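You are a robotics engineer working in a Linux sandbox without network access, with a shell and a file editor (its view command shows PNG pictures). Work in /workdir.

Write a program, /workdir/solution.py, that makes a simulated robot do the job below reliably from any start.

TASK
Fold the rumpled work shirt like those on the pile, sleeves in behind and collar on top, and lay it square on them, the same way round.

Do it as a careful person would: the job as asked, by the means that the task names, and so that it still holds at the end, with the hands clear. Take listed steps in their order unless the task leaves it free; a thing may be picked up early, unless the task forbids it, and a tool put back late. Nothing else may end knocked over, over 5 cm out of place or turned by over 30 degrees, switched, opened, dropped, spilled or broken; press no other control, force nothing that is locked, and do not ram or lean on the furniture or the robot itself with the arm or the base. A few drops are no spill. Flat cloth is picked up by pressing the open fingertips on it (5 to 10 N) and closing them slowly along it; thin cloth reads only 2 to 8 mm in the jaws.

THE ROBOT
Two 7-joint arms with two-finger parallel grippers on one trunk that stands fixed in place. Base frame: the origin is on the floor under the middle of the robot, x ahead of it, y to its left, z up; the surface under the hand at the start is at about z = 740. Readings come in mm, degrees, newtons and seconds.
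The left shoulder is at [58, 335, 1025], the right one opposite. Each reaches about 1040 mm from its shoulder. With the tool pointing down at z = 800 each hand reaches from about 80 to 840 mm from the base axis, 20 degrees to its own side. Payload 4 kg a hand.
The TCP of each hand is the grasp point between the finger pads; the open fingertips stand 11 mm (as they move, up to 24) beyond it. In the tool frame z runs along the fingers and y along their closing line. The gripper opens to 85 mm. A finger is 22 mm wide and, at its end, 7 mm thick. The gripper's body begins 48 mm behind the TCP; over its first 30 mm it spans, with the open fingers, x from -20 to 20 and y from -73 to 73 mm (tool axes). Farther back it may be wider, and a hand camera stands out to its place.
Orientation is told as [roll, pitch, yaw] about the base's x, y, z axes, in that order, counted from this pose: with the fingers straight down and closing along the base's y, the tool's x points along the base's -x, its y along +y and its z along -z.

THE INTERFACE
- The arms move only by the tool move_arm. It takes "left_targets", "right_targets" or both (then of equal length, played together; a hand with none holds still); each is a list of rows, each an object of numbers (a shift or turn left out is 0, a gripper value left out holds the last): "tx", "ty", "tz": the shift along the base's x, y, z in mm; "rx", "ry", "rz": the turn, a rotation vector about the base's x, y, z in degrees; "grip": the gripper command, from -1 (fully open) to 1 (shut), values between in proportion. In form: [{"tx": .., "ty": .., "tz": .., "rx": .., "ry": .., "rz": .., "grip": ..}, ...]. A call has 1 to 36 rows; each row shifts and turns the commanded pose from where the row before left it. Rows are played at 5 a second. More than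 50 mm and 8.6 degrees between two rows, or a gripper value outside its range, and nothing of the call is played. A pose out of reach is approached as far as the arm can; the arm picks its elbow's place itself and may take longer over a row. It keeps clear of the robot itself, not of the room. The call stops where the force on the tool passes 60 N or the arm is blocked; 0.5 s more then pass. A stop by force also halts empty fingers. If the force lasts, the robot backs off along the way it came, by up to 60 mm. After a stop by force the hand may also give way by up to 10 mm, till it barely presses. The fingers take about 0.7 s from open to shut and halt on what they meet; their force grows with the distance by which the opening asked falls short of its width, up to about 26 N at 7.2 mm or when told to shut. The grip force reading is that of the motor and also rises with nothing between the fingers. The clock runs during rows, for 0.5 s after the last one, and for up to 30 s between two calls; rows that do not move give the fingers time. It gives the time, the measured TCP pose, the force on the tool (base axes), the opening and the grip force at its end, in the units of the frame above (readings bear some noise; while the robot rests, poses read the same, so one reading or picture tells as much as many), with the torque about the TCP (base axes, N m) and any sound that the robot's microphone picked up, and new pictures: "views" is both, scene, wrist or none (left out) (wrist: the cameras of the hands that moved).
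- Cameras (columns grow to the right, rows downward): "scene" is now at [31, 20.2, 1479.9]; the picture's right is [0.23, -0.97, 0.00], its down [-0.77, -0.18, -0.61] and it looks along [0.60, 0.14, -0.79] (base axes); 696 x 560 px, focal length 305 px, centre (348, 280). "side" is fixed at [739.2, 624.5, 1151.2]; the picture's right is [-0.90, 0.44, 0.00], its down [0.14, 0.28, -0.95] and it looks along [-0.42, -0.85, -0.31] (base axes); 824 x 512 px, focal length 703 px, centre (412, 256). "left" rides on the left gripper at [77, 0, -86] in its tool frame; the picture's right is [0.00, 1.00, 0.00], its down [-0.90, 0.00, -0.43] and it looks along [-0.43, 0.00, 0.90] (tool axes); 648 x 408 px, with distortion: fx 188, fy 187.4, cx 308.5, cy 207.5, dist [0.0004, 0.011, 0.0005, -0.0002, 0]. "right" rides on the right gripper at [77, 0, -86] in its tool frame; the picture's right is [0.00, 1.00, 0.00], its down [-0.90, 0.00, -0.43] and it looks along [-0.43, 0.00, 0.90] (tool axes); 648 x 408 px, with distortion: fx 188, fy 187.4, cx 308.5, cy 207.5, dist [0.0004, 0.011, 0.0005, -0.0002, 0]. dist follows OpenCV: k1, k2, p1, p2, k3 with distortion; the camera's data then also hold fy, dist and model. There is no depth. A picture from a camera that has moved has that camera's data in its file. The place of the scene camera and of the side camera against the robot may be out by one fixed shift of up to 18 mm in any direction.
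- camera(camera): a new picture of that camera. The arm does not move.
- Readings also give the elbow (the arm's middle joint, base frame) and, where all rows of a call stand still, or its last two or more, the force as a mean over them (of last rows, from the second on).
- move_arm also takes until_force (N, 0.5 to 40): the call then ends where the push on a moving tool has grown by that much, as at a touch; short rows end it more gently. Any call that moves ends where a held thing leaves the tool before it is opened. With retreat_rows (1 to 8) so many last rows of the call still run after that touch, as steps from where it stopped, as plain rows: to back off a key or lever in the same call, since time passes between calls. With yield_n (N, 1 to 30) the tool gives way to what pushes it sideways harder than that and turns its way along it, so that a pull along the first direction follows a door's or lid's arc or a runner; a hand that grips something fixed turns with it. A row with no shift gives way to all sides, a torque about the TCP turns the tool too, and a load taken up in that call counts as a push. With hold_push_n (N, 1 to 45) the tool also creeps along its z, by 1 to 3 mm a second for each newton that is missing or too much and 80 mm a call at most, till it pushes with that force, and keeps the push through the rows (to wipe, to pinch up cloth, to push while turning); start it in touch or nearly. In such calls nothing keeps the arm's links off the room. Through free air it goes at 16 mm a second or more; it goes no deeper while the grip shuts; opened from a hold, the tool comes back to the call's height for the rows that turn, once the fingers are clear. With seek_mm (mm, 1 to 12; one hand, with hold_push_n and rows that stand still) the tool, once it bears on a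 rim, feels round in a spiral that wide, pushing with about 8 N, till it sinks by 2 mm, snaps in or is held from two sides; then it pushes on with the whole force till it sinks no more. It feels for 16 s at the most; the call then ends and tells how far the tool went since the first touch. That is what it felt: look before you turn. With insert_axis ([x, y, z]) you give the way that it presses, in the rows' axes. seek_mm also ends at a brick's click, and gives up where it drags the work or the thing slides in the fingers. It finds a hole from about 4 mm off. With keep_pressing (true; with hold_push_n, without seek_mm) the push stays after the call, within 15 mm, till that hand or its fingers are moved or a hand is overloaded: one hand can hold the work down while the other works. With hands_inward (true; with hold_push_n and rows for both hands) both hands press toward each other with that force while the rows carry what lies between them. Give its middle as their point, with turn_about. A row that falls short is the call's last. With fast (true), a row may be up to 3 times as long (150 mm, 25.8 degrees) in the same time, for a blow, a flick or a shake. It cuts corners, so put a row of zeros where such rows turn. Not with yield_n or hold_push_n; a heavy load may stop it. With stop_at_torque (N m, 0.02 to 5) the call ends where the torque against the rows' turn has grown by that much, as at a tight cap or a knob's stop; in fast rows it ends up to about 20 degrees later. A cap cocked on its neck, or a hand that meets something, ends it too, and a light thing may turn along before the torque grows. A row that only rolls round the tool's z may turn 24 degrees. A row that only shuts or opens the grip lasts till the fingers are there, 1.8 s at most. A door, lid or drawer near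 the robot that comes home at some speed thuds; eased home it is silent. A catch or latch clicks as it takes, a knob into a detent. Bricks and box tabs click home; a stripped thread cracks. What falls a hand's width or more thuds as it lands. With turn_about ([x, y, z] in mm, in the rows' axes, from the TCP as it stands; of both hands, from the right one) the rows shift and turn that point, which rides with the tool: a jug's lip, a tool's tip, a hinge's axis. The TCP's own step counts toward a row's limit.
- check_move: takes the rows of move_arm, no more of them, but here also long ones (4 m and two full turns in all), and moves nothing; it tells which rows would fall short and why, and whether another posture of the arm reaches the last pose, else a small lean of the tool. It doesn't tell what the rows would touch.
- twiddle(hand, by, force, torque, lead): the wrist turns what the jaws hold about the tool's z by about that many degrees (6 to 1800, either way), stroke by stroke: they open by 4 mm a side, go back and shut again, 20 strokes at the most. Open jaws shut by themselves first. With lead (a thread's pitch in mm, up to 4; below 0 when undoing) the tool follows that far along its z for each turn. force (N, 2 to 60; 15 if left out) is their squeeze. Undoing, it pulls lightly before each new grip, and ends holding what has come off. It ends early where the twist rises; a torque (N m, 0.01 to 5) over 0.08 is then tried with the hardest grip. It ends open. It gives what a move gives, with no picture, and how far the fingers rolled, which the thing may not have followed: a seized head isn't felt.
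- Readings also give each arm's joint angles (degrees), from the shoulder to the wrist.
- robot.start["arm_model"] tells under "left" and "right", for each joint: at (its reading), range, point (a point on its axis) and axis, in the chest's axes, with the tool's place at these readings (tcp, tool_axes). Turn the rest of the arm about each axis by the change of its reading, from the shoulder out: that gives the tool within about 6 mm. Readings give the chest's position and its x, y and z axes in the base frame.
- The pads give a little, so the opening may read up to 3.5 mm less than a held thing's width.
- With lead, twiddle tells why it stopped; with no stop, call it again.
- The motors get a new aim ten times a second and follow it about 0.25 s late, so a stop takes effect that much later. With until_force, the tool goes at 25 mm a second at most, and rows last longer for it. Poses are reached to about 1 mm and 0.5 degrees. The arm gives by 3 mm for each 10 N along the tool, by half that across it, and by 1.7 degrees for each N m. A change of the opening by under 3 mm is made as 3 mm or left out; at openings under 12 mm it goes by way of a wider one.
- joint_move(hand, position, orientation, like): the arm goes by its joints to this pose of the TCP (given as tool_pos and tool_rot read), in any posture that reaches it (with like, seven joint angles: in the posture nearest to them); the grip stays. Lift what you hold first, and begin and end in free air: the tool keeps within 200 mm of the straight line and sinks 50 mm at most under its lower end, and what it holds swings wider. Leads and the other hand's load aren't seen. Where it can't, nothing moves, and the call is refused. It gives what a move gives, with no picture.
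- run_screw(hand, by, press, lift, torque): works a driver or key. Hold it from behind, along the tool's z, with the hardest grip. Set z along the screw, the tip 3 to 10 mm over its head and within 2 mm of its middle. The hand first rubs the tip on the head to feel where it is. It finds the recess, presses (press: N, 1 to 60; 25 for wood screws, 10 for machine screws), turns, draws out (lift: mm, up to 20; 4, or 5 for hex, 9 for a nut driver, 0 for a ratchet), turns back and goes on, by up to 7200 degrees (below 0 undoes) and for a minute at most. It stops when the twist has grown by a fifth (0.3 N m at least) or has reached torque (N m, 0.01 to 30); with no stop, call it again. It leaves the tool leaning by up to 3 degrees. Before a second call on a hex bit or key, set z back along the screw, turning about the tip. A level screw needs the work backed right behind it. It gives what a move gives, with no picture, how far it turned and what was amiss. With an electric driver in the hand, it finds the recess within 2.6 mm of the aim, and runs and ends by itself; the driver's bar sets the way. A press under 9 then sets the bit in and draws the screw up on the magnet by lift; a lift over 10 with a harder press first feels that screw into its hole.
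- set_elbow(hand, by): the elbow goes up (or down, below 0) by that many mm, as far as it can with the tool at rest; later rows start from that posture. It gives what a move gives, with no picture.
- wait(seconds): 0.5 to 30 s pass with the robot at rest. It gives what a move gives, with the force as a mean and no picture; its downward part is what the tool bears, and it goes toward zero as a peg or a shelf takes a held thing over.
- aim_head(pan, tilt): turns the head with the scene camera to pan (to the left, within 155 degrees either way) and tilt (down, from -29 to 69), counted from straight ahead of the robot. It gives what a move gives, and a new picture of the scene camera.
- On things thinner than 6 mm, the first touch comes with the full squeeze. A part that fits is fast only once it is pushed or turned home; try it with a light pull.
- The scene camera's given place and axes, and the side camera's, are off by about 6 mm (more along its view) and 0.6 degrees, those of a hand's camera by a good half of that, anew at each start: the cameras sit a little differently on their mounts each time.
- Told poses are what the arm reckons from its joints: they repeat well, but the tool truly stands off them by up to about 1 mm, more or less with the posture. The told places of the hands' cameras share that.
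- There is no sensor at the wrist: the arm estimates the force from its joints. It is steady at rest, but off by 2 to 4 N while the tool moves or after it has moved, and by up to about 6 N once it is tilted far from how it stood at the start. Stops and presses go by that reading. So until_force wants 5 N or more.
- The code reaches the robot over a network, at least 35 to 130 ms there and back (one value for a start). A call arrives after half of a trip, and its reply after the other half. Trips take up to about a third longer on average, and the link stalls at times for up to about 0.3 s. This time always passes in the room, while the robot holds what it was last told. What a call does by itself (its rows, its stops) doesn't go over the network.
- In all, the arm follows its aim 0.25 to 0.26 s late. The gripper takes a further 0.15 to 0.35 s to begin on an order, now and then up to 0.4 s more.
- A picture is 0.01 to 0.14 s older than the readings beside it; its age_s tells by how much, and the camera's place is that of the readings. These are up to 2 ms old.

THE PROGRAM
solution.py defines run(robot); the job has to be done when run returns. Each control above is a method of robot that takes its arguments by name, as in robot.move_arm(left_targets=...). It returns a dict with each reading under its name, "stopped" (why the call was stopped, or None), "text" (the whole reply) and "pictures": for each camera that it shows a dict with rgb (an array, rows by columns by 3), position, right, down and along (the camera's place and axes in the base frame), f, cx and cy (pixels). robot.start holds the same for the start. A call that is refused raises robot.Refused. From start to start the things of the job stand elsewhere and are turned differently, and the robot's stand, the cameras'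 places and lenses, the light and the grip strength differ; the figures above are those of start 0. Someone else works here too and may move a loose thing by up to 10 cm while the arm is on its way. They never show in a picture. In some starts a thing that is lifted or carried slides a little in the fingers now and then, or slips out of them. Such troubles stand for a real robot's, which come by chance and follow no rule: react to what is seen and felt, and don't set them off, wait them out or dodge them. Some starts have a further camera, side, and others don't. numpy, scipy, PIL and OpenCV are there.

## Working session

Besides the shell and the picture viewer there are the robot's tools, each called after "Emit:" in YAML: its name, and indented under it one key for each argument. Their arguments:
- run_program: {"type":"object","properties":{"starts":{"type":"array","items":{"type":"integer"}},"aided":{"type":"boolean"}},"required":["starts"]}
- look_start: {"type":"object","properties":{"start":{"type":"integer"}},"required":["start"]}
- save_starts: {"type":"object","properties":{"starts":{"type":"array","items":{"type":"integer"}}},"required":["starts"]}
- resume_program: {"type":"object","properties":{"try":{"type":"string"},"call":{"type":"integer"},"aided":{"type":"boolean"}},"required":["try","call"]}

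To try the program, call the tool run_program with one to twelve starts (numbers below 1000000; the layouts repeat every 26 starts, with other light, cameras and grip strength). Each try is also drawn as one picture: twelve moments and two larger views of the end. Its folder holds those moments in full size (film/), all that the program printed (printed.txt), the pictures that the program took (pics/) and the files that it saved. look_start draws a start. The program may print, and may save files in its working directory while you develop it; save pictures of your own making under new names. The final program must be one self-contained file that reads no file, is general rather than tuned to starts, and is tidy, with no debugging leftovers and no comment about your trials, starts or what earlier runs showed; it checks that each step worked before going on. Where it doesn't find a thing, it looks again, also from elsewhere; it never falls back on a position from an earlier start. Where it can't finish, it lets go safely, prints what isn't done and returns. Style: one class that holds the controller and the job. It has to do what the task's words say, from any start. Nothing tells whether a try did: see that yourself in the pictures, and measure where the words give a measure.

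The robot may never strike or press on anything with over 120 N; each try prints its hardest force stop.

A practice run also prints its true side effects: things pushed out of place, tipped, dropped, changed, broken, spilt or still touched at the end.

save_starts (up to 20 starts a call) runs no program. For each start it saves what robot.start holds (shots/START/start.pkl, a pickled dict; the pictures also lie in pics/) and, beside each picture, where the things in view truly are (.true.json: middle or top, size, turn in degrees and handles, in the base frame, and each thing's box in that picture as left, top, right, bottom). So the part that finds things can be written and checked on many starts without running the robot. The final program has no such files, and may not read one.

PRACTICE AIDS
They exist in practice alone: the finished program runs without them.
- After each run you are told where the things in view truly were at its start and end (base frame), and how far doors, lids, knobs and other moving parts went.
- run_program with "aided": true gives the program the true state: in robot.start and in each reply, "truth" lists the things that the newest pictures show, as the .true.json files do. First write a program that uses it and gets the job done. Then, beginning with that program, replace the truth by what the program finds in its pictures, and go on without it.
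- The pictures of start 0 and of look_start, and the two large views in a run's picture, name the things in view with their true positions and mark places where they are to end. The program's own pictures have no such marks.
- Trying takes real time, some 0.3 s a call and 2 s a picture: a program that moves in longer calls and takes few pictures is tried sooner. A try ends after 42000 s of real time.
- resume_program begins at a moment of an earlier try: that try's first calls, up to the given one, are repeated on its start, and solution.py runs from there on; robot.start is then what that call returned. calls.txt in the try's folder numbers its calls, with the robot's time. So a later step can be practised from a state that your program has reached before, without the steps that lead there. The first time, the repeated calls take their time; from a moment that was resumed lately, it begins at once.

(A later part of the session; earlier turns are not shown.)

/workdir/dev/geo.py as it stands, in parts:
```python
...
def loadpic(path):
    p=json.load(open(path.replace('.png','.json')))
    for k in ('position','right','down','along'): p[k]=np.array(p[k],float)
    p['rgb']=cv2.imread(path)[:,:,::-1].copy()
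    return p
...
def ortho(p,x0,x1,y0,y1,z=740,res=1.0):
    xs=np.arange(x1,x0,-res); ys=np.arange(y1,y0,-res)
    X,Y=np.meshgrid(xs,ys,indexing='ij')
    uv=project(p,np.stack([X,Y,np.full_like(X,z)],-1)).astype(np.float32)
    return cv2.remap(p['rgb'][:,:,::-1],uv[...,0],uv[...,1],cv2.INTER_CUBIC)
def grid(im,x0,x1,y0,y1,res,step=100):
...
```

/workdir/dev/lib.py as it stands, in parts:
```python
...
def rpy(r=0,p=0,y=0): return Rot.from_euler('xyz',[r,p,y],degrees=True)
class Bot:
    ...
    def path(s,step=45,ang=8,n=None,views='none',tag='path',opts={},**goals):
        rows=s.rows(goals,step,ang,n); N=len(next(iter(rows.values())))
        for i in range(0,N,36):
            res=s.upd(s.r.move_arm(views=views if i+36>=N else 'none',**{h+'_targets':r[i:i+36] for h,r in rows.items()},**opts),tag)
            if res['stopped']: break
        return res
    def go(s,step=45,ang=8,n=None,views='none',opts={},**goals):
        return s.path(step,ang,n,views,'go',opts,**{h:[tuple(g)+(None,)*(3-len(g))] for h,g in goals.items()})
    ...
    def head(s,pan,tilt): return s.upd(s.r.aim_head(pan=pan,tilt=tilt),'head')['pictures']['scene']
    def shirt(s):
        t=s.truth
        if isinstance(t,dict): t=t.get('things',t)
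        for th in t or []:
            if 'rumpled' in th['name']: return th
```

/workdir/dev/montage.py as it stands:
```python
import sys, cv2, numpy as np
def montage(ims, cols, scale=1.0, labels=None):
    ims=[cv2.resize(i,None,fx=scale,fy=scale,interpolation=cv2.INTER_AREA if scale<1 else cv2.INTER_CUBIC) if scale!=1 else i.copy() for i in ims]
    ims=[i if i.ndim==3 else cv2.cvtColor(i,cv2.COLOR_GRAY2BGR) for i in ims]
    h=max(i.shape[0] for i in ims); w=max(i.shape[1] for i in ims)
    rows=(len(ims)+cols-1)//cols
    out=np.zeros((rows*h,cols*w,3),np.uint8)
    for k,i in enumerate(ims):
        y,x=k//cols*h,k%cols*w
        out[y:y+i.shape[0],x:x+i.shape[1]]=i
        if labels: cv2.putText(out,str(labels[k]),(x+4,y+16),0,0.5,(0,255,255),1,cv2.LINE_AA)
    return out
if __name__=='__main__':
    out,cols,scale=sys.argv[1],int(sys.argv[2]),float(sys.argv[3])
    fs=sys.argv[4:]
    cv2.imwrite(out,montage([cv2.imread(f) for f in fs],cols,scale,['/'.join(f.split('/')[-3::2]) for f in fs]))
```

View /workdir/runs/003_start0/film.png

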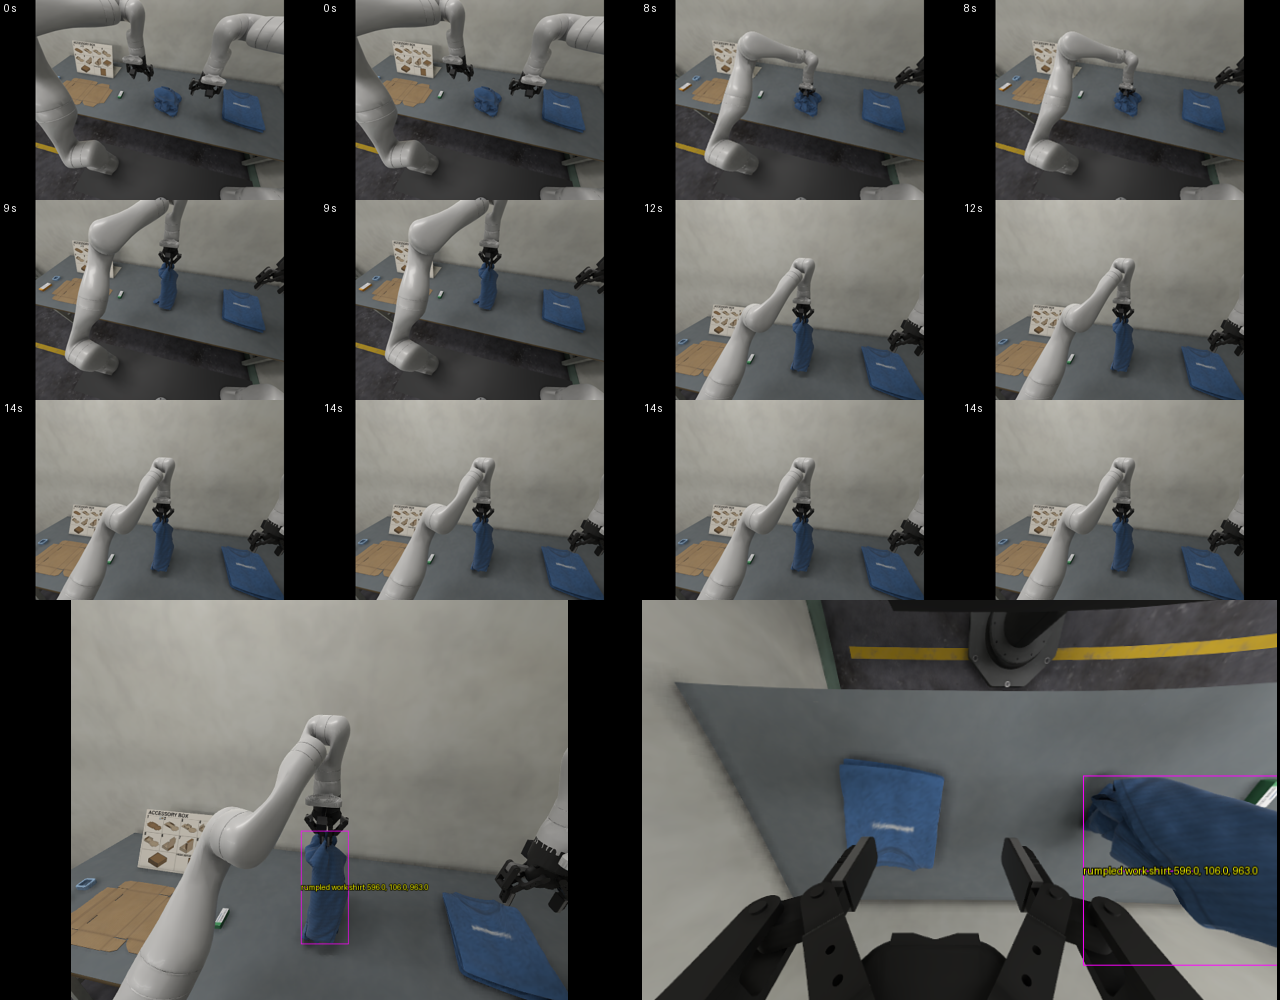

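```bash
cd /workdir; cat > dev/kin.py <<'EOF'
import numpy as np, pickle
from scipy.spatial.transform import Rotation as Rot
R0=np.diag([-1.,1,-1])
def rodr(a,t):
    K=np.array([[0,-a[2],a[1]],[a[2],0,-a[0]],[-a[1],a[0],0]]); return np.eye(3)+np.sin(t)*K+(1-np.cos(t))*K@K
class Arm:
    def __init__(s,start,h):
        m=start['arm_model'][h]; s.c=np.array(start['chest position'])
        s.q0=np.array(m['at']); s.lim=np.array(m['range']); s.P=np.array(m['point'])+s.c
        s.A=np.array(m['axis']); s.A/=np.linalg.norm(s.A,axis=1)[:,None]
        s.tcp=np.array(m['tcp'])+s.c; s.T=np.array(m['tool_axes']).T
    def fk(s,q):
        R=np.eye(3); t=np.zeros(3); P=[];A=[]
        for i in range(7):
            p=R@s.P[i]+t; a=R@s.A[i]; P.append(p);A.append(a)
            Q=rodr(a,np.radians(q[i]-s.q0[i])); R=Q@R; t=Q@(t-p)+p
        return R@s.tcp+t,R@s.T,np.array(P),np.array(A)
    def ik(s,p,rot,q,it=60,null=0.0):
        Rt=rot.as_matrix()@R0; q=np.array(q,float)
        for k in range(it):
            x,R,P,A=s.fk(q)
            e=np.r_[(p-x)/300,Rot.from_matrix(Rt@R.T).as_rotvec()]
            if np.linalg.norm(e)<1e-3: break
            J=np.vstack([np.cross(A,x-P).T/300,A.T])
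            e=e*min(1,0.3/np.linalg.norm(e))
            w=np.ones(7)
            for _ in range(3):
                Jw=J*w; dq=np.degrees(w*(Jw.T@np.linalg.solve(Jw@Jw.T+2e-3*np.eye(6),e)))
                bad=((q+dq<s.lim[:,0])|(q+dq>s.lim[:,1]))&(w>0.05)
                if not bad.any(): break
                w[bad]=0.03
            q=np.clip(q+dq,s.lim[:,0],s.lim[:,1])
        x,R,P,A=s.fk(q)
        return q,np.linalg.norm(p-x),np.degrees(Rot.from_matrix(Rt@R.T).magnitude())
def load(i=0):
    st=pickle.load(open(f'/workdir/shots/{i}/start.pkl','rb')); return {h:Arm(st,h) for h in('left','right')}
EOF
python3 - <<'EOF'
import sys; sys.path.insert(0,'dev')
from geo import *
from kin import *
import mujoco; print(mujoco.__version__)
A=load()
print(A['left'].fk([21.6, 46.4, -8.4, 15.1, 6.8, 118.5, 156.0])[:2])
print(np.linalg.norm(np.diff(A['left'].P,axis=0),axis=1), np.linalg.norm(A['left'].P[3]-A['left'].P[1]),np.linalg.norm(A['left'].P[5]-A['left'].P[3]))
ims=[]
from montage import montage
for i in range(26):
    p=loadpic(f'shots/{i}/pics/000_scene.png')
    im=ortho(p,100,1100,-1100,1100,z=765,res=5)
    ims.append(grid(im,100,1100,-1100,1100,5,200))
cv2.imwrite('view/a.png',montage(ims,4,labels=range(26)))
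EOF
```

```text
3.10.0
(array([ 593.88331226,  103.82030695, 1157.53547167]), array([[-0.99999616,  0.00248276,  0.00133199],
       [ 0.00247924,  0.99999358, -0.0026368 ],
       [-0.00133852, -0.00263348, -0.99999564]]))
[128.51385139 210.52227911 210.45935475 208.49280563 105.96966547
 167.5000597 ] 420.8181673834912 314.4342220560606
```

View /workdir/view/a.png

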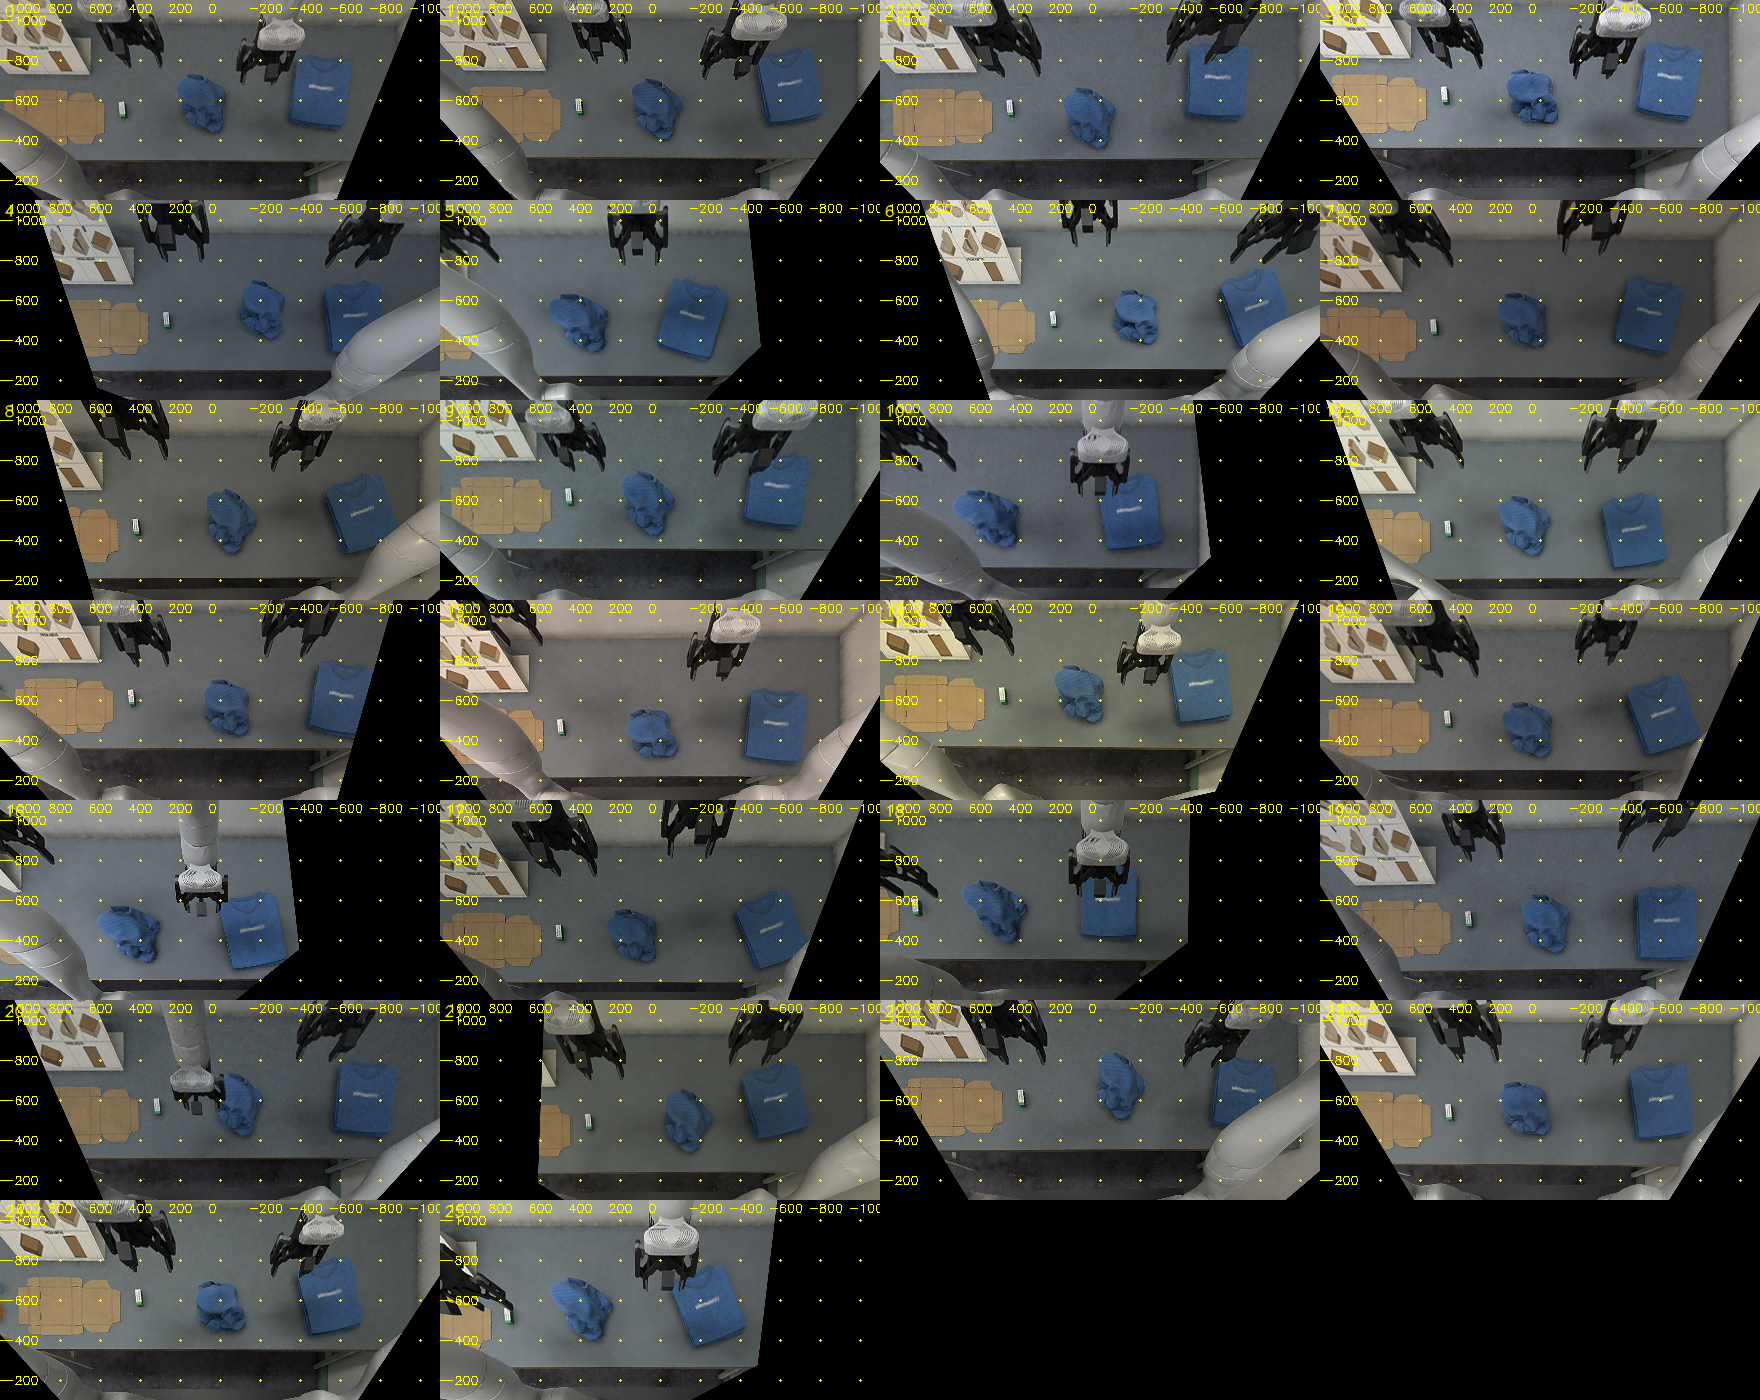

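```bash
cd /workdir; cat > solution.py <<'EOF'
import sys,os; sys.path.insert(0,'/workdir/dev')
from lib import *
def run(robot):
    print('wall',time.time(), os.cpu_count())
    b=Bot(robot)
    n=int(os.getcwd().split('start')[-1].split('_')[0])
    c=np.array(b.shirt()['centre'])
    def J(): print('   ',b.last['left_joint angles'],b.last['left_elbow'],b.last['right_joint angles'],b.last['right_elbow'],[l for l in b.last['text'].split('\n') if 'reach' in l or 'short' in l])
    if n in (0,1):
        h='left' if n==0 else 'right'
        for dx,dy,yaw in [(-20,0,0),(0,0,90),(0,0,180),(0,0,270)]:
            b.go(**{h:([c[0]+dx,c[1]+dy,930],rpy(0,0,yaw))},views='wrist'); J()
    elif n==2:
        b.go(left=([500,100,1100],rpy(0,0,0)),right=([450,-400,1100],)); J()
        b.go(left=([550,50,1400],rpy(0,-60,0))); J()
        b.go(left=([550,50,1600],rpy(0,-90,-20))); J()
        b.go(left=([550,50,1750],rpy(0,-110,-20))); J()
        b.head(0,10)
    elif n==3:
        b.go(left=([500,100,1100],rpy(0,0,90)),right=([450,-400,1100],)); J()
        for z,t in [(1400,60),(1600,90),(1750,110)]:
            b.go(left=([550,50,z],rpy(0,0,-20)*rpy(0,-t,0)*rpy(0,0,110))); J()
        b.head(0,10)
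    elif n==4:
        b.go(left=([500,100,1100],rpy(0,0,180)),right=([450,-400,1100],)); J()
        for z,t in [(1400,60),(1600,90),(1750,110)]:
            b.go(left=([500,-100,z],rpy(0,0,-30)*rpy(0,-t,0)*rpy(0,0,190))); J()
        b.head(0,10)
    else:
        b.go(left=([300,650,1150],),right=([300,-550,1150],)); J()
        b.head(float(np.degrees(np.arctan2(c[1]-100,c[0]))),55)
    print('wall',time.time())
EOF
```

```text
(no output)
```

Emit:
run_program:
  starts: [0,1,2,3,4,5,6,7,10,14,16,22]
  aided: true

```text
start 0: the program ran to its end; ended at 12 s after 4 calls; force stops 0; side effects: none; picture: runs/004_start0/film.png
truly, at the start (base frame, mm): rumpled work shirt middle [594.0, 103.0, 785.0], its own corners (two of the hem, then the upper outer ends) [[593.0, 115.0, 795.0], [513.0, 74.0, 741.0], [569.0, 113.0, 741.0], [622.0, -19.0, 741.0]], the middle of its top edge [598.0, 65.0, 744.0], 13% lying open; boxed cell middle [568.0, 505.0, 750.0], turned 5.0 degrees
truly, at the end (base frame, mm): rumpled work shirt middle [594.0, 103.0, 785.0], its own corners (two of the hem, then the upper outer ends) [[593.0, 115.0, 795.0], [513.0, 74.0, 741.0], [569.0, 113.0, 741.0], [622.0, -19.0, 741.0]], the middle of its top edge [598.0, 65.0, 744.0], 13% lying open; boxed cell middle [568.0, 505.0, 750.0], turned 5.0 degrees
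wall 1798414232.4279544 2
[2.4 | 5s] go L[574.1, 104.4, 930.7][0.0, 0.0, 0.0] w85.1 F[0.3, -0.1, -0.2] R[448.8, -99.4, 1047.4][0.0, 0.0, 0.0] w85.1 F[0.5, -0.5, 0.4] stop=None
    [4.7, 45.0, -38.6, 70.1, 27.3, 73.8, 137.7] [354.0, 312.9, 1325.0] [10.0, 23.1, -31.0, 80.7, 11.9, 79.5, 138.8] [220.0, -308.0, 1413.1] []
[6.1 | 14s] go L[594.6, 102.8, 928.6][0.1, 0.1, 89.8] w85.1 F[0.0, -1.7, -0.9] R[448.8, -99.4, 1047.4][0.0, 0.0, 0.0] w85.1 F[0.4, -0.3, 0.7] stop=None
    [14.6, 43.6, -17.1, 65.5, 12.2, 72.7, 59.3] [340.9, 263.0, 1331.0] [10.0, 23.1, -31.0, 80.7, 11.9, 79.5, 138.8] [220.0, -308.0, 1413.1] []
[9.1 | 20s] go L[592.8, 102.5, 930.0][0.0, -0.2, -179.9] w85.1 F[2.2, -1.1, 0.2] R[448.8, -99.4, 1047.3][0.0, 0.0, 0.0] w85.1 F[0.7, -0.2, 0.8] stop=None
    [25.0, 42.0, 4.1, 66.2, -3.0, 72.1, -21.1] [318.1, 215.9, 1337.1] [10.0, 23.1, -31.0, 80.7, 11.9, 79.5, 138.8] [220.0, -308.0, 1413.1] []
[12.1 | 26s] go L[594.0, 102.0, 929.5][-0.1, 0.1, -89.9] w85.1 F[0.1, -1.0, 0.4] R[448.8, -99.4, 1047.4][0.0, 0.0, 0.0] w85.1 F[0.4, -0.3, 0.8] stop=None
    [35.3, 43.3, 25.2, 66.6, -17.6, 73.8, -101.5] [301.1, 167.1, 1328.9] [10.0, 23.1, -31.0, 80.7, 11.9, 79.5, 138.8] [220.0, -308.0, 1413.1] []
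wall 1798414258.5814986

start 1: the program ran to its end; ended at 11 s after 4 calls; force stops 0; side effects: none; picture: runs/004_start1/film.png
truly, at the start (base frame, mm): rumpled work shirt middle [549.0, 19.0, 785.0], its own corners (two of the hem, then the upper outer ends) [[551.0, 31.0, 795.0], [464.0, 8.0, 741.0], [527.0, 34.0, 741.0], [551.0, -106.0, 741.0]], the middle of its top edge [545.0, -19.0, 744.0], 13% lying open; boxed cell middle [568.0, 405.0, 750.0], turned 5.0 degrees
truly, at the end (base frame, mm): rumpled work shirt middle [549.0, 19.0, 785.0], its own corners (two of the hem, then the upper outer ends) [[551.0, 31.0, 795.0], [464.0, 8.0, 741.0], [527.0, 34.0, 741.0], [551.0, -106.0, 741.0]], the middle of its top edge [545.0, -19.0, 744.0], 13% lying open; boxed cell middle [568.0, 405.0, 750.0], turned 5.0 degrees
wall 1798414236.7366314 2
[1.9 | 4s] go L[520.7, 156.3, 1032.5][0.0, -0.1, 0.0] w85.1 F[0.1, -0.1, 1.4] R[528.4, 19.9, 929.7][-0.1, 0.1, -0.1] w85.1 F[-2.5, -0.6, -0.1] stop=None
    [0.2, 30.0, -34.9, 74.4, 16.9, 80.6, 145.8] [266.9, 336.0, 1391.1] [19.9, 47.9, -37.3, 63.8, 27.5, 76.7, 126.0] [353.9, -231.0, 1310.0] []
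[5.1 | 12s] go L[520.8, 156.1, 1032.6][0.0, -0.1, 0.0] w85.1 F[-0.1, -0.8, 1.2] R[544.7, 17.7, 930.4][0.2, -0.1, 69.1] w85.1 F[-2.2, -0.4, 0.9] stop=None
    [0.2, 30.0, -34.9, 74.4, 16.9, 80.6, 145.8] [266.9, 336.0, 1391.1] [10.8, 76.3, -104.3, 60.0, 84.6, 108.9, 175.6] [462.0, -265.9, 1131.0] ['right hand out of reach, approached as far as the arm can: row 10 (row 10: joint 7 at its end (1 is at the shoulder); short by 1.0 mm and 6.0 degrees)']
[6.0 | 15s] go L[520.7, 156.2, 1032.4][0.0, -0.1, 0.0] w85.1 F[-0.2, -0.8, 1.3] R[544.6, 17.9, 930.3][0.2, -0.2, 69.1] w85.1 F[0.6, -1.0, 0.9] stop=None
    [0.2, 30.0, -34.9, 74.5, 16.9, 80.6, 145.8] [266.9, 336.0, 1391.1] [12.0, 79.3, -111.0, 60.1, 90.7, 113.2, 175.1] [465.9, -257.9, 1108.9] ['right hand out of reach, approached as far as the arm can: row 1 (row 1: joint 7 at its end (1 is at the shoulder); short by 0.0 mm and 8.0 degrees)']
[10.7 | 25s] go L[581.1, 151.6, 1046.5][-7.2, -3.9, 8.5] w85.1 F[-0.2, -0.1, -0.3] R[563.5, 21.5, 945.4][12.7, 1.8, -80.2] w85.1 F[0.1, -2.4, 3.3] stop=stopped in row 20 (left hand): the arm was blocked (hand on the other arm); the commanded pose is now the measured one
    [-2.1, 32.8, -33.9, 67.6, 14.2, 77.1, 143.2] [284.0, 344.8, 1381.0] [5.8, 60.3, -79.9, 72.0, 69.6, 83.6, 23.8] [420.8, -303.8, 1239.1] []
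wall 1798414261.457273

start 2: the program ran to its end; ended at 10 s after 5 calls; force stops 0; side effects: none; picture: runs/004_start2/film.png
truly, at the start (base frame, mm): rumpled work shirt middle [510.0, 65.0, 785.0], its own corners (two of the hem, then the upper outer ends) [[510.0, 77.0, 795.0], [425.0, 45.0, 741.0], [486.0, 77.0, 741.0], [523.0, -60.0, 741.0]], the middle of its top edge [509.0, 26.0, 744.0], 13% lying open
truly, at the end (base frame, mm): rumpled work shirt middle [510.0, 65.0, 785.0], its own corners (two of the hem, then the upper outer ends) [[510.0, 77.0, 795.0], [425.0, 45.0, 741.0], [486.0, 77.0, 741.0], [523.0, -60.0, 741.0]], the middle of its top edge [509.0, 26.0, 744.0], 13% lying open; folded work shirt middle [695.0, -560.0, 769.0], turned -93.0 degrees
wall 1798414234.8506353 2
[2.3 | 4s] go L[500.1, 100.9, 1100.6][0.0, 0.0, 0.0] w85.2 F[-0.1, 1.4, -0.5] R[450.7, -399.1, 1100.7][0.0, -0.1, 0.0] w85.2 F[2.2, 2.2, 0.7] stop=None
    [-3.0, 39.2, -69.0, 61.8, 36.8, 99.5, 126.4] [320.9, 353.1, 1354.0] [-58.3, 28.1, -78.0, 82.0, 27.4, 91.4, 162.5] [152.1, -499.1, 1398.9] []
[5.3 | 10s] go L[549.9, 48.4, 1398.7][0.0, -60.0, 0.0] w85.2 F[-0.6, 0.6, -2.1] R[450.6, -399.0, 1100.6][0.1, -0.1, -0.1] w85.2 F[0.6, -0.2, -0.5] stop=None
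    [11.3, 16.5, -62.8, 58.6, 69.2, 83.1, 121.4] [172.9, 316.0, 1429.8] [-58.3, 28.1, -78.0, 82.0, 27.4, 91.4, 162.5] [152.1, -499.1, 1398.9] []
[7.0 | 13s] go L[549.4, 50.3, 1600.2][-27.8, -90.0, 7.7] w85.2 F[1.1, -0.1, -3.8] R[450.6, -399.0, 1100.6][0.1, 0.0, 0.0] w85.2 F[0.1, 0.3, 0.0] stop=None
    [-32.4, 0.8, -73.1, 60.1, 37.6, 35.5, 148.7] [54.8, 338.2, 1446.0] [-58.3, 28.1, -78.0, 82.0, 27.4, 91.4, 162.5] [152.1, -499.1, 1398.9] []
[8.5 | 16s] go L[551.2, 50.3, 1749.7][-179.7, -70.0, 159.7] w85.2 F[0.9, -0.6, -2.1] R[450.5, -399.0, 1100.6][0.1, -0.1, 0.0] w85.2 F[-0.1, 0.7, -0.5] stop=None
    [-1.8, 11.3, -62.9, 43.4, 75.6, 34.2, 134.2] [135.9, 341.0, 1439.1] [-58.3, 28.0, -78.0, 82.1, 27.4, 91.4, 162.5] [152.1, -499.1, 1398.9] []
[10.1 | 20s] head L[551.2, 50.4, 1749.5][-179.9, -70.0, 159.8] w85.2 F[1.1, -0.7, -2.0] R[450.6, -399.0, 1100.6][0.1, -0.1, -0.1] w85.2 F[-0.1, 0.6, -0.4] stop=None
wall 1798414254.3662305

start 3: the program ran to its end; ended at 10 s after 5 calls; force stops 0; side effects: none; picture: runs/004_start3/film.png
truly, at the start (base frame, mm): rumpled work shirt middle [597.0, 32.0, 785.0], its own corners (two of the hem, then the upper outer ends) [[592.0, 43.0, 795.0], [528.0, -20.0, 741.0], [570.0, 33.0, 741.0], [661.0, -76.0, 741.0]], the middle of its top edge [613.0, -3.0, 744.0], 13% lying open; boxed cell middle [618.0, 455.0, 750.0], turned 5.0 degrees
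truly, at the end (base frame, mm): rumpled work shirt middle [597.0, 32.0, 785.0], its own corners (two of the hem, then the upper outer ends) [[592.0, 43.0, 795.0], [528.0, -20.0, 741.0], [570.0, 33.0, 741.0], [661.0, -76.0, 741.0]], the middle of its top edge [613.0, -3.0, 744.0], 13% lying open
wall 1798414202.2320719 2
[3.2 | 7s] go L[500.0, 100.2, 1099.3][0.2, -0.1, 90.0] w85.2 F[-1.2, 1.7, 0.3] R[450.9, -399.9, 1099.5][0.1, -0.2, 0.0] w85.2 F[-0.3, 1.0, -0.2] stop=None
    [12.7, 28.3, -27.3, 62.4, 12.6, 92.2, 53.3] [253.9, 292.9, 1397.1] [-49.2, 18.4, -54.3, 82.5, 14.8, 86.5, 175.4] [138.1, -432.0, 1426.0] []
[5.5 | 11s] go L[549.8, 49.6, 1400.3][-58.4, 17.2, 80.4] w85.2 F[-0.8, -1.3, 1.3] R[451.0, -399.4, 1099.4][-0.1, -0.1, 0.0] w85.2 F[-0.6, 1.0, -1.0] stop=None
    [12.1, 2.3, -27.7, 67.6, 22.1, 53.8, 47.3] [75.1, 332.9, 1444.9] [-48.8, 18.4, -54.2, 82.4, 14.9, 86.6, 175.2] [138.1, -432.0, 1426.0] []
[7.0 | 16s] go L[550.3, 49.7, 1599.4][-89.9, 20.1, 69.9] w85.2 F[0.0, 0.0, 1.1] R[451.0, -399.4, 1099.4][-0.1, -0.1, 0.0] w85.2 F[-0.8, 1.1, -1.9] stop=None
    [12.4, -0.6, -27.4, 61.0, 35.9, 35.1, 39.0] [53.9, 337.0, 1446.1] [-48.8, 18.4, -54.2, 82.5, 14.9, 86.5, 175.2] [138.1, -432.0, 1426.0] []
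[8.4 | 19s] go L[549.5, 50.9, 1750.2][-111.3, 18.5, 62.9] w85.2 F[-1.0, 0.1, 0.0] R[450.9, -399.4, 1099.5][-0.1, -0.1, 0.0] w85.2 F[-1.5, 0.4, -1.4] stop=None
    [18.3, 6.6, -27.7, 44.5, 56.6, 27.8, 29.5] [105.1, 320.9, 1442.9] [-48.8, 18.4, -54.2, 82.5, 14.9, 86.5, 175.2] [138.0, -431.0, 1426.0] []
[9.9 | 22s] head L[549.6, 51.2, 1750.0][-111.5, 18.5, 62.8] w85.2 F[-0.9, -0.3, 0.2] R[451.0, -399.4, 1099.4][-0.1, -0.1, 0.0] w85.2 F[-1.3, 0.6, -1.3] stop=None
wall 1798414224.5659733

start 4: the program ran to its end; ended at 14 s after 5 calls; force stops 0; side effects: none; picture: runs/004_start4/film.png
truly, at the start (base frame, mm): rumpled work shirt middle [565.0, -218.0, 785.0], its own corners (two of the hem, then the upper outer ends) [[565.0, -206.0, 795.0], [482.0, -243.0, 741.0], [540.0, -208.0, 741.0], [586.0, -342.0, 741.0]], the middle of its top edge [567.0, -257.0, 744.0], 13% lying open; boxed cell middle [518.0, 255.0, 750.0], turned 5.0 degrees; folded work shirt middle [536.0, -696.0, 769.0], turned -85.0 degrees; folded work shirt middle [541.0, -699.0, 749.0], turned -88.0 degrees
truly, at the end (base frame, mm): rumpled work shirt middle [565.0, -218.0, 785.0], its own corners (two of the hem, then the upper outer ends) [[565.0, -206.0, 795.0], [482.0, -243.0, 741.0], [540.0, -208.0, 741.0], [586.0, -342.0, 741.0]], the middle of its top edge [567.0, -257.0, 744.0], 13% lying open
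wall 1798414202.9065766 2
[5.2 | 10s] go L[500.1, 101.0, 1100.0][0.0, -0.2, -179.9] w85.1 F[1.4, -0.4, -1.2] R[450.6, -401.6, 1101.1][0.0, -0.1, 0.0] w85.1 F[-1.3, 0.7, 0.5] stop=None
    [37.0, 25.9, 17.2, 63.7, -7.5, 91.7, -21.7] [211.9, 222.9, 1402.1] [31.5, 15.0, 56.2, 84.8, -12.6, 86.6, -155.4] [161.9, -276.8, 1430.0] []
[8.3 | 18s] go L[499.9, -99.7, 1398.1][17.0, 58.5, 169.8] w85.1 F[1.2, 1.6, -0.1] R[450.8, -401.7, 1100.9][0.0, -0.1, 0.0] w85.1 F[-0.5, -0.1, 0.1] stop=None
    [62.5, 9.1, 10.3, 60.0, 22.6, 55.6, -36.5] [95.8, 272.8, 1439.9] [31.4, 15.1, 56.2, 84.8, -12.6, 86.6, -155.4] [161.9, -276.8, 1430.0] []
[9.9 | 21s] go L[500.0, -100.3, 1600.2][88.3, 80.1, -122.0] w85.1 F[1.1, 0.7, -0.7] R[450.8, -401.8, 1100.8][0.0, -0.1, 0.0] w85.1 F[-0.4, -0.1, -0.2] stop=None
    [65.9, 7.0, 10.9, 52.5, 41.5, 39.3, -45.9] [86.1, 283.8, 1442.2] [31.5, 15.1, 56.2, 84.8, -12.5, 86.6, -155.4] [161.9, -276.8, 1430.0] []
[12.0 | 25s] go L[499.6, -99.9, 1751.1][155.4, 67.5, -55.8] w85.1 F[0.5, 1.4, -0.5] R[450.8, -401.6, 1100.9][0.0, -0.1, 0.0] w85.1 F[-1.4, 0.2, 0.0] stop=None
    [64.9, 15.2, 16.8, 32.5, 42.4, 29.7, -45.5] [112.9, 231.2, 1429.9] [31.4, 15.1, 56.2, 84.8, -12.6, 86.6, -155.4] [161.9, -276.8, 1430.0] []
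[13.6 | 30s] head L[499.6, -100.2, 1750.9][155.5, 67.5, -55.8] w85.1 F[0.3, 1.5, -0.6] R[450.8, -401.7, 1100.9][0.0, -0.1, 0.0] w85.1 F[-1.4, 0.2, 0.1] stop=None
wall 1798414232.8050041

start 5: the program ran to its end; ended at 6 s after 2 calls; force stops 0; side effects: none; picture: runs/004_start5/film.png
truly, at the start (base frame, mm): rumpled work shirt middle [470.0, 391.0, 785.0], its own corners (two of the hem, then the upper outer ends) [[470.0, 403.0, 795.0], [389.0, 362.0, 741.0], [445.0, 401.0, 741.0], [498.0, 269.0, 741.0]], the middle of its top edge [474.0, 353.0, 744.0], 13% lying open; boxed cell middle [468.0, 805.0, 750.0], turned 5.0 degrees; folded work shirt middle [503.0, -158.0, 769.0], turned -106.0 degrees; folded work shirt middle [504.0, -159.0, 749.0], turned -109.0 degrees
truly, at the end (base frame, mm): rumpled work shirt middle [470.0, 391.0, 785.0], its own corners (two of the hem, then the upper outer ends) [[470.0, 403.0, 795.0], [389.0, 362.0, 741.0], [445.0, 401.0, 741.0], [498.0, 269.0, 741.0]], the middle of its top edge [474.0, 353.0, 744.0], 13% lying open
wall 1798414237.6206763 2
[4.7 | 9s] go L[299.4, 649.8, 1150.3][0.0, -0.1, 0.0] w85.2 F[-0.3, -0.7, -1.5] R[299.4, -550.1, 1148.7][0.4, 0.0, 0.0] w85.2 F[1.4, -1.4, -1.5] stop=None
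    [-18.6, 13.8, 47.4, 75.3, -10.2, 95.2, -115.7] [156.9, 370.0, 1432.1] [75.2, -38.6, 63.9, 87.4, 35.7, 108.0, 175.3] [3.1, -581.9, 1357.2] []
[5.8 | 12s] head L[299.4, 649.6, 1150.3][0.0, 0.0, -0.1] w85.2 F[-0.3, -0.8, -1.4] R[299.5, -550.1, 1149.8][0.0, 0.0, 0.0] w85.2 F[0.6, -1.7, -2.2] stop=None
wall 1798414249.7535484

start 6: the program ran to its end; ended at 6 s after 2 calls; force stops 0; side effects: none; picture: runs/004_start6/film.png
truly, at the start (base frame, mm): rumpled work shirt middle [520.0, -155.0, 785.0], its own corners (two of the hem, then the upper outer ends) [[517.0, -143.0, 795.0], [443.0, -194.0, 741.0], [494.0, -149.0, 741.0], [563.0, -272.0, 741.0]], the middle of its top edge [529.0, -192.0, 744.0], 13% lying open; boxed cell middle [518.0, 255.0, 750.0], turned 5.0 degrees
truly, at the end (base frame, mm): rumpled work shirt middle [520.0, -155.0, 785.0], its own corners (two of the hem, then the upper outer ends) [[517.0, -143.0, 795.0], [443.0, -194.0, 741.0], [494.0, -149.0, 741.0], [563.0, -272.0, 741.0]], the middle of its top edge [529.0, -192.0, 744.0], 13% lying open; brown accessory box right back ear middle [362.0, 576.0, 741.0], turned to 0.0 degrees (shut 90.0, open 0.0); brown accessory box right side middle [362.0, 682.0, 741.0], turned to 0.0 degrees (shut 90.0, open 0.0); brown accessory box right lid wing middle [372.0, 471.0, 741.0], turned to 0.0 degrees (shut 90.0, open 0.0); brown accessory box back wall middle [483.0, 575.0, 741.0], turned to -0.0 degrees (shut 90.0, open 0.0); brown accessory box right front ear middle [362.0, 789.0, 741.0], turned to -0.0 degrees (shut 90.0, open 0.0); brown accessory box middle [483.0, 682.0, 741.0], turned 180.0 degrees
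truly, parts that move: brown accessory box right back ear turns from 90 (shut) to 0 (open) degrees: 0 at the start, 0 to 0 on the way, 0 at the end; brown accessory box right side turns from 90 (shut) to 0 (open) degrees: 0 at the start, 0 to 0 on the way, 0 at the end; brown accessory box right lid wing turns from 90 (shut) to 0 (open) degrees: 0 at the start, 0 to 0 on the way, 0 at the end; brown accessory box back wall turns from 90 (shut) to 0 (open) degrees: -0 at the start, -0 to -0 on the way, -0 at the end; brown accessory box right front ear turns from 90 (shut) to 0 (open) degrees: -0 at the start, -0 to -0 on the way, -0 at the end
wall 1798414205.0145438 2
[4.7 | 11s] go L[311.4, 618.2, 1145.3][0.0, -0.1, 0.1] w85.2 F[0.0, 1.2, -2.5] R[299.7, -550.5, 1150.3][-0.1, 0.0, 0.2] w85.2 F[0.8, -0.6, -1.6] stop=None
    [-91.7, 49.2, -115.2, 76.6, 50.6, 117.6, 175.5] [35.9, 643.9, 1303.9] [24.0, 0.1, 68.2, 87.4, -0.1, 92.5, -135.6] [70.1, -336.0, 1445.9] ['left hand out of reach, approached as far as the arm can: row 15 (row 15: joint 6, 7 at its end (1 is at the shoulder); short by 34.0 mm and 0.0 degrees)']
[5.9 | 14s] head L[311.8, 617.8, 1145.3][0.0, 0.0, 0.0] w85.2 F[-0.1, 1.2, -2.5] R[299.9, -550.4, 1150.2][-0.1, 0.0, 0.2] w85.2 F[0.9, -0.5, -1.5] stop=None
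wall 1798414219.3184834

start 7: the program ran to its end; ended at 6 s after 2 calls; force stops 0; side effects: none; picture: runs/004_start7/film.png
truly, at the start (base frame, mm): rumpled work shirt middle [497.0, 107.0, 785.0], its own corners (two of the hem, then the upper outer ends) [[494.0, 119.0, 795.0], [419.0, 68.0, 741.0], [471.0, 113.0, 741.0], [539.0, -11.0, 741.0]], the middle of its top edge [505.0, 70.0, 744.0], 13% lying open; boxed cell middle [468.0, 555.0, 750.0], turned 5.0 degrees
truly, at the end (base frame, mm): rumpled work shirt middle [497.0, 107.0, 785.0], its own corners (two of the hem, then the upper outer ends) [[494.0, 119.0, 795.0], [419.0, 68.0, 741.0], [471.0, 113.0, 741.0], [539.0, -11.0, 741.0]], the middle of its top edge [505.0, 70.0, 744.0], 13% lying open; brown accessory box lid flap middle [433.0, 678.0, 741.0], turned to 0.0 degrees (shut 90.0, open 0.0); boxed cell middle [468.0, 555.0, 750.0], turned 5.0 degrees; brown accessory box right lid wing middle [322.0, 771.0, 741.0], turned to 0.0 degrees (shut 90.0, open 0.0); brown accessory box lid middle [433.0, 774.0, 741.0], turned to 0.0 degrees (shut 90.0, open 0.0); folded work shirt middle [538.0, -528.0, 769.0], turned -104.0 degrees
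truly, parts that move: brown accessory box lid flap turns from 90 (shut) to 0 (open) degrees: 0 at the start, 0 to 0 on the way, 0 at the end; brown accessory box right lid wing turns from 90 (shut) to 0 (open) degrees: 0 at the start, 0 to 0 on the way, 0 at the end; brown accessory box lid turns from 90 (shut) to 0 (open) degrees: 0 at the start, 0 to 0 on the way, 0 at the end
wall 1798414202.7007258 2
[5.4 | 11s] go L[313.0, 620.1, 1143.8][0.0, -0.1, 0.1] w85.2 F[-0.7, 1.6, -0.5] R[301.5, -549.3, 1150.5][-0.1, 0.1, 0.0] w85.2 F[0.8, 0.3, 2.4] stop=None
    [-91.5, 49.4, -115.0, 76.5, 51.0, 117.6, 175.6] [37.9, 645.0, 1303.2] [-99.1, 38.2, -111.9, 84.2, 37.1, 108.1, 175.2] [5.8, -579.8, 1359.0] ['left hand out of reach, approached as far as the arm can: row 11 (row 11: joint 6, 7 at its end (1 is at the shoulder); short by 33.0 mm and 0.0 degrees)']
[6.5 | 15s] head L[313.0, 620.1, 1143.8][0.0, -0.1, 0.1] w85.2 F[-0.7, 1.6, -0.5] R[301.4, -549.2, 1150.6][-0.1, 0.1, 0.0] w85.2 F[0.8, 0.2, 2.4] stop=None
wall 1798414217.7315059

start 10: the program ran to its end; ended at 5 s after 2 calls; force stops 0; side effects: none; picture: runs/004_start10/film.png
truly, at the start (base frame, mm): rumpled work shirt middle [494.0, 547.0, 785.0], its own corners (two of the hem, then the upper outer ends) [[492.0, 559.0, 795.0], [416.0, 512.0, 741.0], [469.0, 555.0, 741.0], [532.0, 428.0, 741.0]], the middle of its top edge [501.0, 510.0, 744.0], 13% lying open; folded work shirt middle [542.0, -133.0, 769.0], turned -81.0 degrees; folded work shirt middle [546.0, -132.0, 749.0], turned -84.0 degrees
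truly, at the end (base frame, mm): rumpled work shirt middle [494.0, 547.0, 785.0], its own corners (two of the hem, then the upper outer ends) [[492.0, 559.0, 795.0], [416.0, 512.0, 741.0], [469.0, 555.0, 741.0], [532.0, 428.0, 741.0]], the middle of its top edge [501.0, 510.0, 744.0], 13% lying open
wall 1798414236.2044961 2
[3.5 | 7s] go L[326.0, 608.3, 1135.1][-0.1, 0.0, 0.0] w85.2 F[-0.3, 0.6, -0.3] R[317.3, -408.6, 1126.2][-0.3, 0.3, -0.6] w85.2 F[0.5, 2.3, -0.8] stop=stopped in row 12 (right hand): the arm was blocked (upper arm on something outside); the commanded pose is now the measured one
    [3.3, 15.0, 67.1, 80.9, -13.8, 93.1, -117.6] [175.0, 333.1, 1430.1] [58.7, -17.0, 55.8, 98.8, 14.3, 91.3, 175.6] [6.0, -435.1, 1429.0] []
[4.5 | 10s] head L[326.3, 607.0, 1134.7][-0.1, 0.0, -0.1] w85.2 F[-1.1, 0.8, -0.4] R[317.6, -409.4, 1125.8][-0.4, 0.3, -0.6] w85.2 F[0.3, 2.3, -0.8] stop=None
wall 1798414246.356181

start 14: the program ran to its end; ended at 6 s after 2 calls; force stops 0; side effects: none; picture: runs/004_start14/film.png
truly, at the start (base frame, mm): rumpled work shirt middle [617.0, 117.0, 785.0], its own corners (two of the hem, then the upper outer ends) [[615.0, 129.0, 795.0], [539.0, 80.0, 741.0], [591.0, 124.0, 741.0], [657.0, -2.0, 741.0]], the middle of its top edge [625.0, 79.0, 744.0], 13% lying open; boxed cell middle [618.0, 505.0, 750.0], turned 5.0 degrees
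truly, at the end (base frame, mm): rumpled work shirt middle [617.0, 117.0, 785.0], its own corners (two of the hem, then the upper outer ends) [[615.0, 129.0, 795.0], [539.0, 80.0, 741.0], [591.0, 124.0, 741.0], [657.0, -2.0, 741.0]], the middle of its top edge [625.0, 79.0, 744.0], 13% lying open; brown accessory box right lid wing middle [472.0, 721.0, 741.0], turned to 0.0 degrees (shut 90.0, open 0.0)
truly, parts that move: brown accessory box right lid wing turns from 90 (shut) to 0 (open) degrees: 0 at the start, 0 to 0 on the way, 0 at the end
wall 1798414234.08996 2
[4.9 | 10s] go L[316.9, 621.4, 1142.4][0.0, -0.1, 0.0] w85.2 F[-1.6, -1.5, -1.1] R[300.0, -548.4, 1150.3][-0.1, 0.0, 0.0] w85.2 F[0.8, 0.8, 0.9] stop=None
    [-90.7, 49.7, -114.7, 76.1, 51.4, 117.6, 175.6] [40.9, 647.0, 1302.0] [-99.7, 37.9, -112.1, 84.6, 36.8, 107.8, 175.3] [2.8, -577.8, 1359.9] ['left hand out of reach, approached as far as the arm can: row 11 (row 11: joint 6, 7 at its end (1 is at the shoulder); short by 35.0 mm and 0.0 degrees)']
[6.1 | 13s] head L[317.0, 621.4, 1142.4][0.0, -0.1, 0.0] w85.2 F[-1.6, -1.7, -1.1] R[300.1, -548.4, 1150.4][-0.1, 0.0, 0.0] w85.2 F[0.9, 0.5, 0.6] stop=None
wall 1798414246.9915457

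start 16: the program ran to its end; ended at 6 s after 2 calls; force stops 0; side effects: none; picture: runs/004_start16/film.png
truly, at the start (base frame, mm): rumpled work shirt middle [438.0, 416.0, 785.0], its own corners (two of the hem, then the upper outer ends) [[437.0, 428.0, 795.0], [356.0, 387.0, 741.0], [412.0, 426.0, 741.0], [465.0, 294.0, 741.0]], the middle of its top edge [441.0, 378.0, 744.0], 13% lying open; folded work shirt middle [459.0, -177.0, 769.0], turned -79.0 degrees; folded work shirt middle [464.0, -177.0, 749.0], turned -81.0 degrees; boxed cell middle [468.0, 805.0, 750.0], turned 5.0 degrees
truly, at the end (base frame, mm): rumpled work shirt middle [438.0, 416.0, 785.0], its own corners (two of the hem, then the upper outer ends) [[437.0, 428.0, 795.0], [356.0, 387.0, 741.0], [412.0, 426.0, 741.0], [465.0, 294.0, 741.0]], the middle of its top edge [441.0, 378.0, 744.0], 13% lying open
wall 1798414203.085046 2
[4.8 | 10s] go L[299.7, 648.9, 1150.4][0.1, 0.0, 0.0] w85.3 F[1.3, -3.3, -1.0] R[300.7, -549.2, 1151.0][0.0, 0.0, 0.0] w85.3 F[-0.7, -1.4, -0.7] stop=None
    [-18.4, 13.7, 47.4, 75.3, -10.1, 95.1, -115.9] [157.1, 370.0, 1432.0] [75.4, -38.1, 63.9, 87.2, 35.7, 108.1, 175.3] [3.9, -578.9, 1359.0] []
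[5.9 | 13s] head L[299.7, 648.9, 1150.4][0.1, 0.0, 0.0] w85.3 F[1.3, -3.3, -1.1] R[300.7, -549.2, 1151.0][0.0, 0.0, 0.0] w85.3 F[-0.7, -1.4, -0.8] stop=None
wall 1798414216.4049368

start 22: the program ran to its end; ended at 6 s after 2 calls; force stops 0; side effects: none; picture: runs/004_start22/film.png
truly, at the start (base frame, mm): rumpled work shirt middle [666.0, -124.0, 785.0], its own corners (two of the hem, then the upper outer ends) [[670.0, -113.0, 795.0], [579.0, -117.0, 741.0], [647.0, -106.0, 741.0], [641.0, -247.0, 741.0]], the middle of its top edge [654.0, -161.0, 744.0], 13% lying open
truly, at the end (base frame, mm): rumpled work shirt middle [666.0, -124.0, 785.0], its own corners (two of the hem, then the upper outer ends) [[670.0, -113.0, 795.0], [579.0, -117.0, 741.0], [647.0, -106.0, 741.0], [641.0, -247.0, 741.0]], the middle of its top edge [654.0, -161.0, 744.0], 13% lying open; brown accessory box right back ear middle [462.0, 676.0, 741.0], turned to 0.0 degrees (shut 90.0, open 0.0); brown accessory box right lid wing middle [472.0, 571.0, 741.0], turned to 0.0 degrees (shut 90.0, open 0.0)
truly, parts that move: brown accessory box right back ear turns from 90 (shut) to 0 (open) degrees: 0 at the start, 0 to 0 on the way, 0 at the end; brown accessory box right lid wing turns from 90 (shut) to 0 (open) degrees: 0 at the start, 0 to 0 on the way, 0 at the end
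wall 1798414202.373675 2
[5.0 | 11s] go L[308.7, 615.0, 1147.1][-0.1, -0.1, 0.0] w85.1 F[-0.1, 1.0, 0.5] R[300.0, -550.4, 1149.6][0.0, 0.0, 0.0] w85.1 F[-0.3, -0.6, 0.7] stop=None
    [-92.3, 48.7, -115.3, 76.9, 49.9, 117.4, 175.5] [33.0, 642.0, 1307.0] [21.5, 0.3, 65.9, 87.4, -0.3, 92.5, -135.6] [70.9, -334.9, 1446.0] ['left hand out of reach, approached as far as the arm can: row 12 (row 12: joint 6, 7 at its end (1 is at the shoulder); short by 37.0 mm and 0.0 degrees)']
[6.2 | 15s] head L[309.1, 614.6, 1147.1][-0.1, -0.1, -0.1] w85.1 F[0.0, 1.0, 0.6] R[300.3, -550.4, 1149.6][0.0, 0.0, 0.0] w85.1 F[-0.5, -0.5, 0.8] stop=None
wall 1798414217.290548
```

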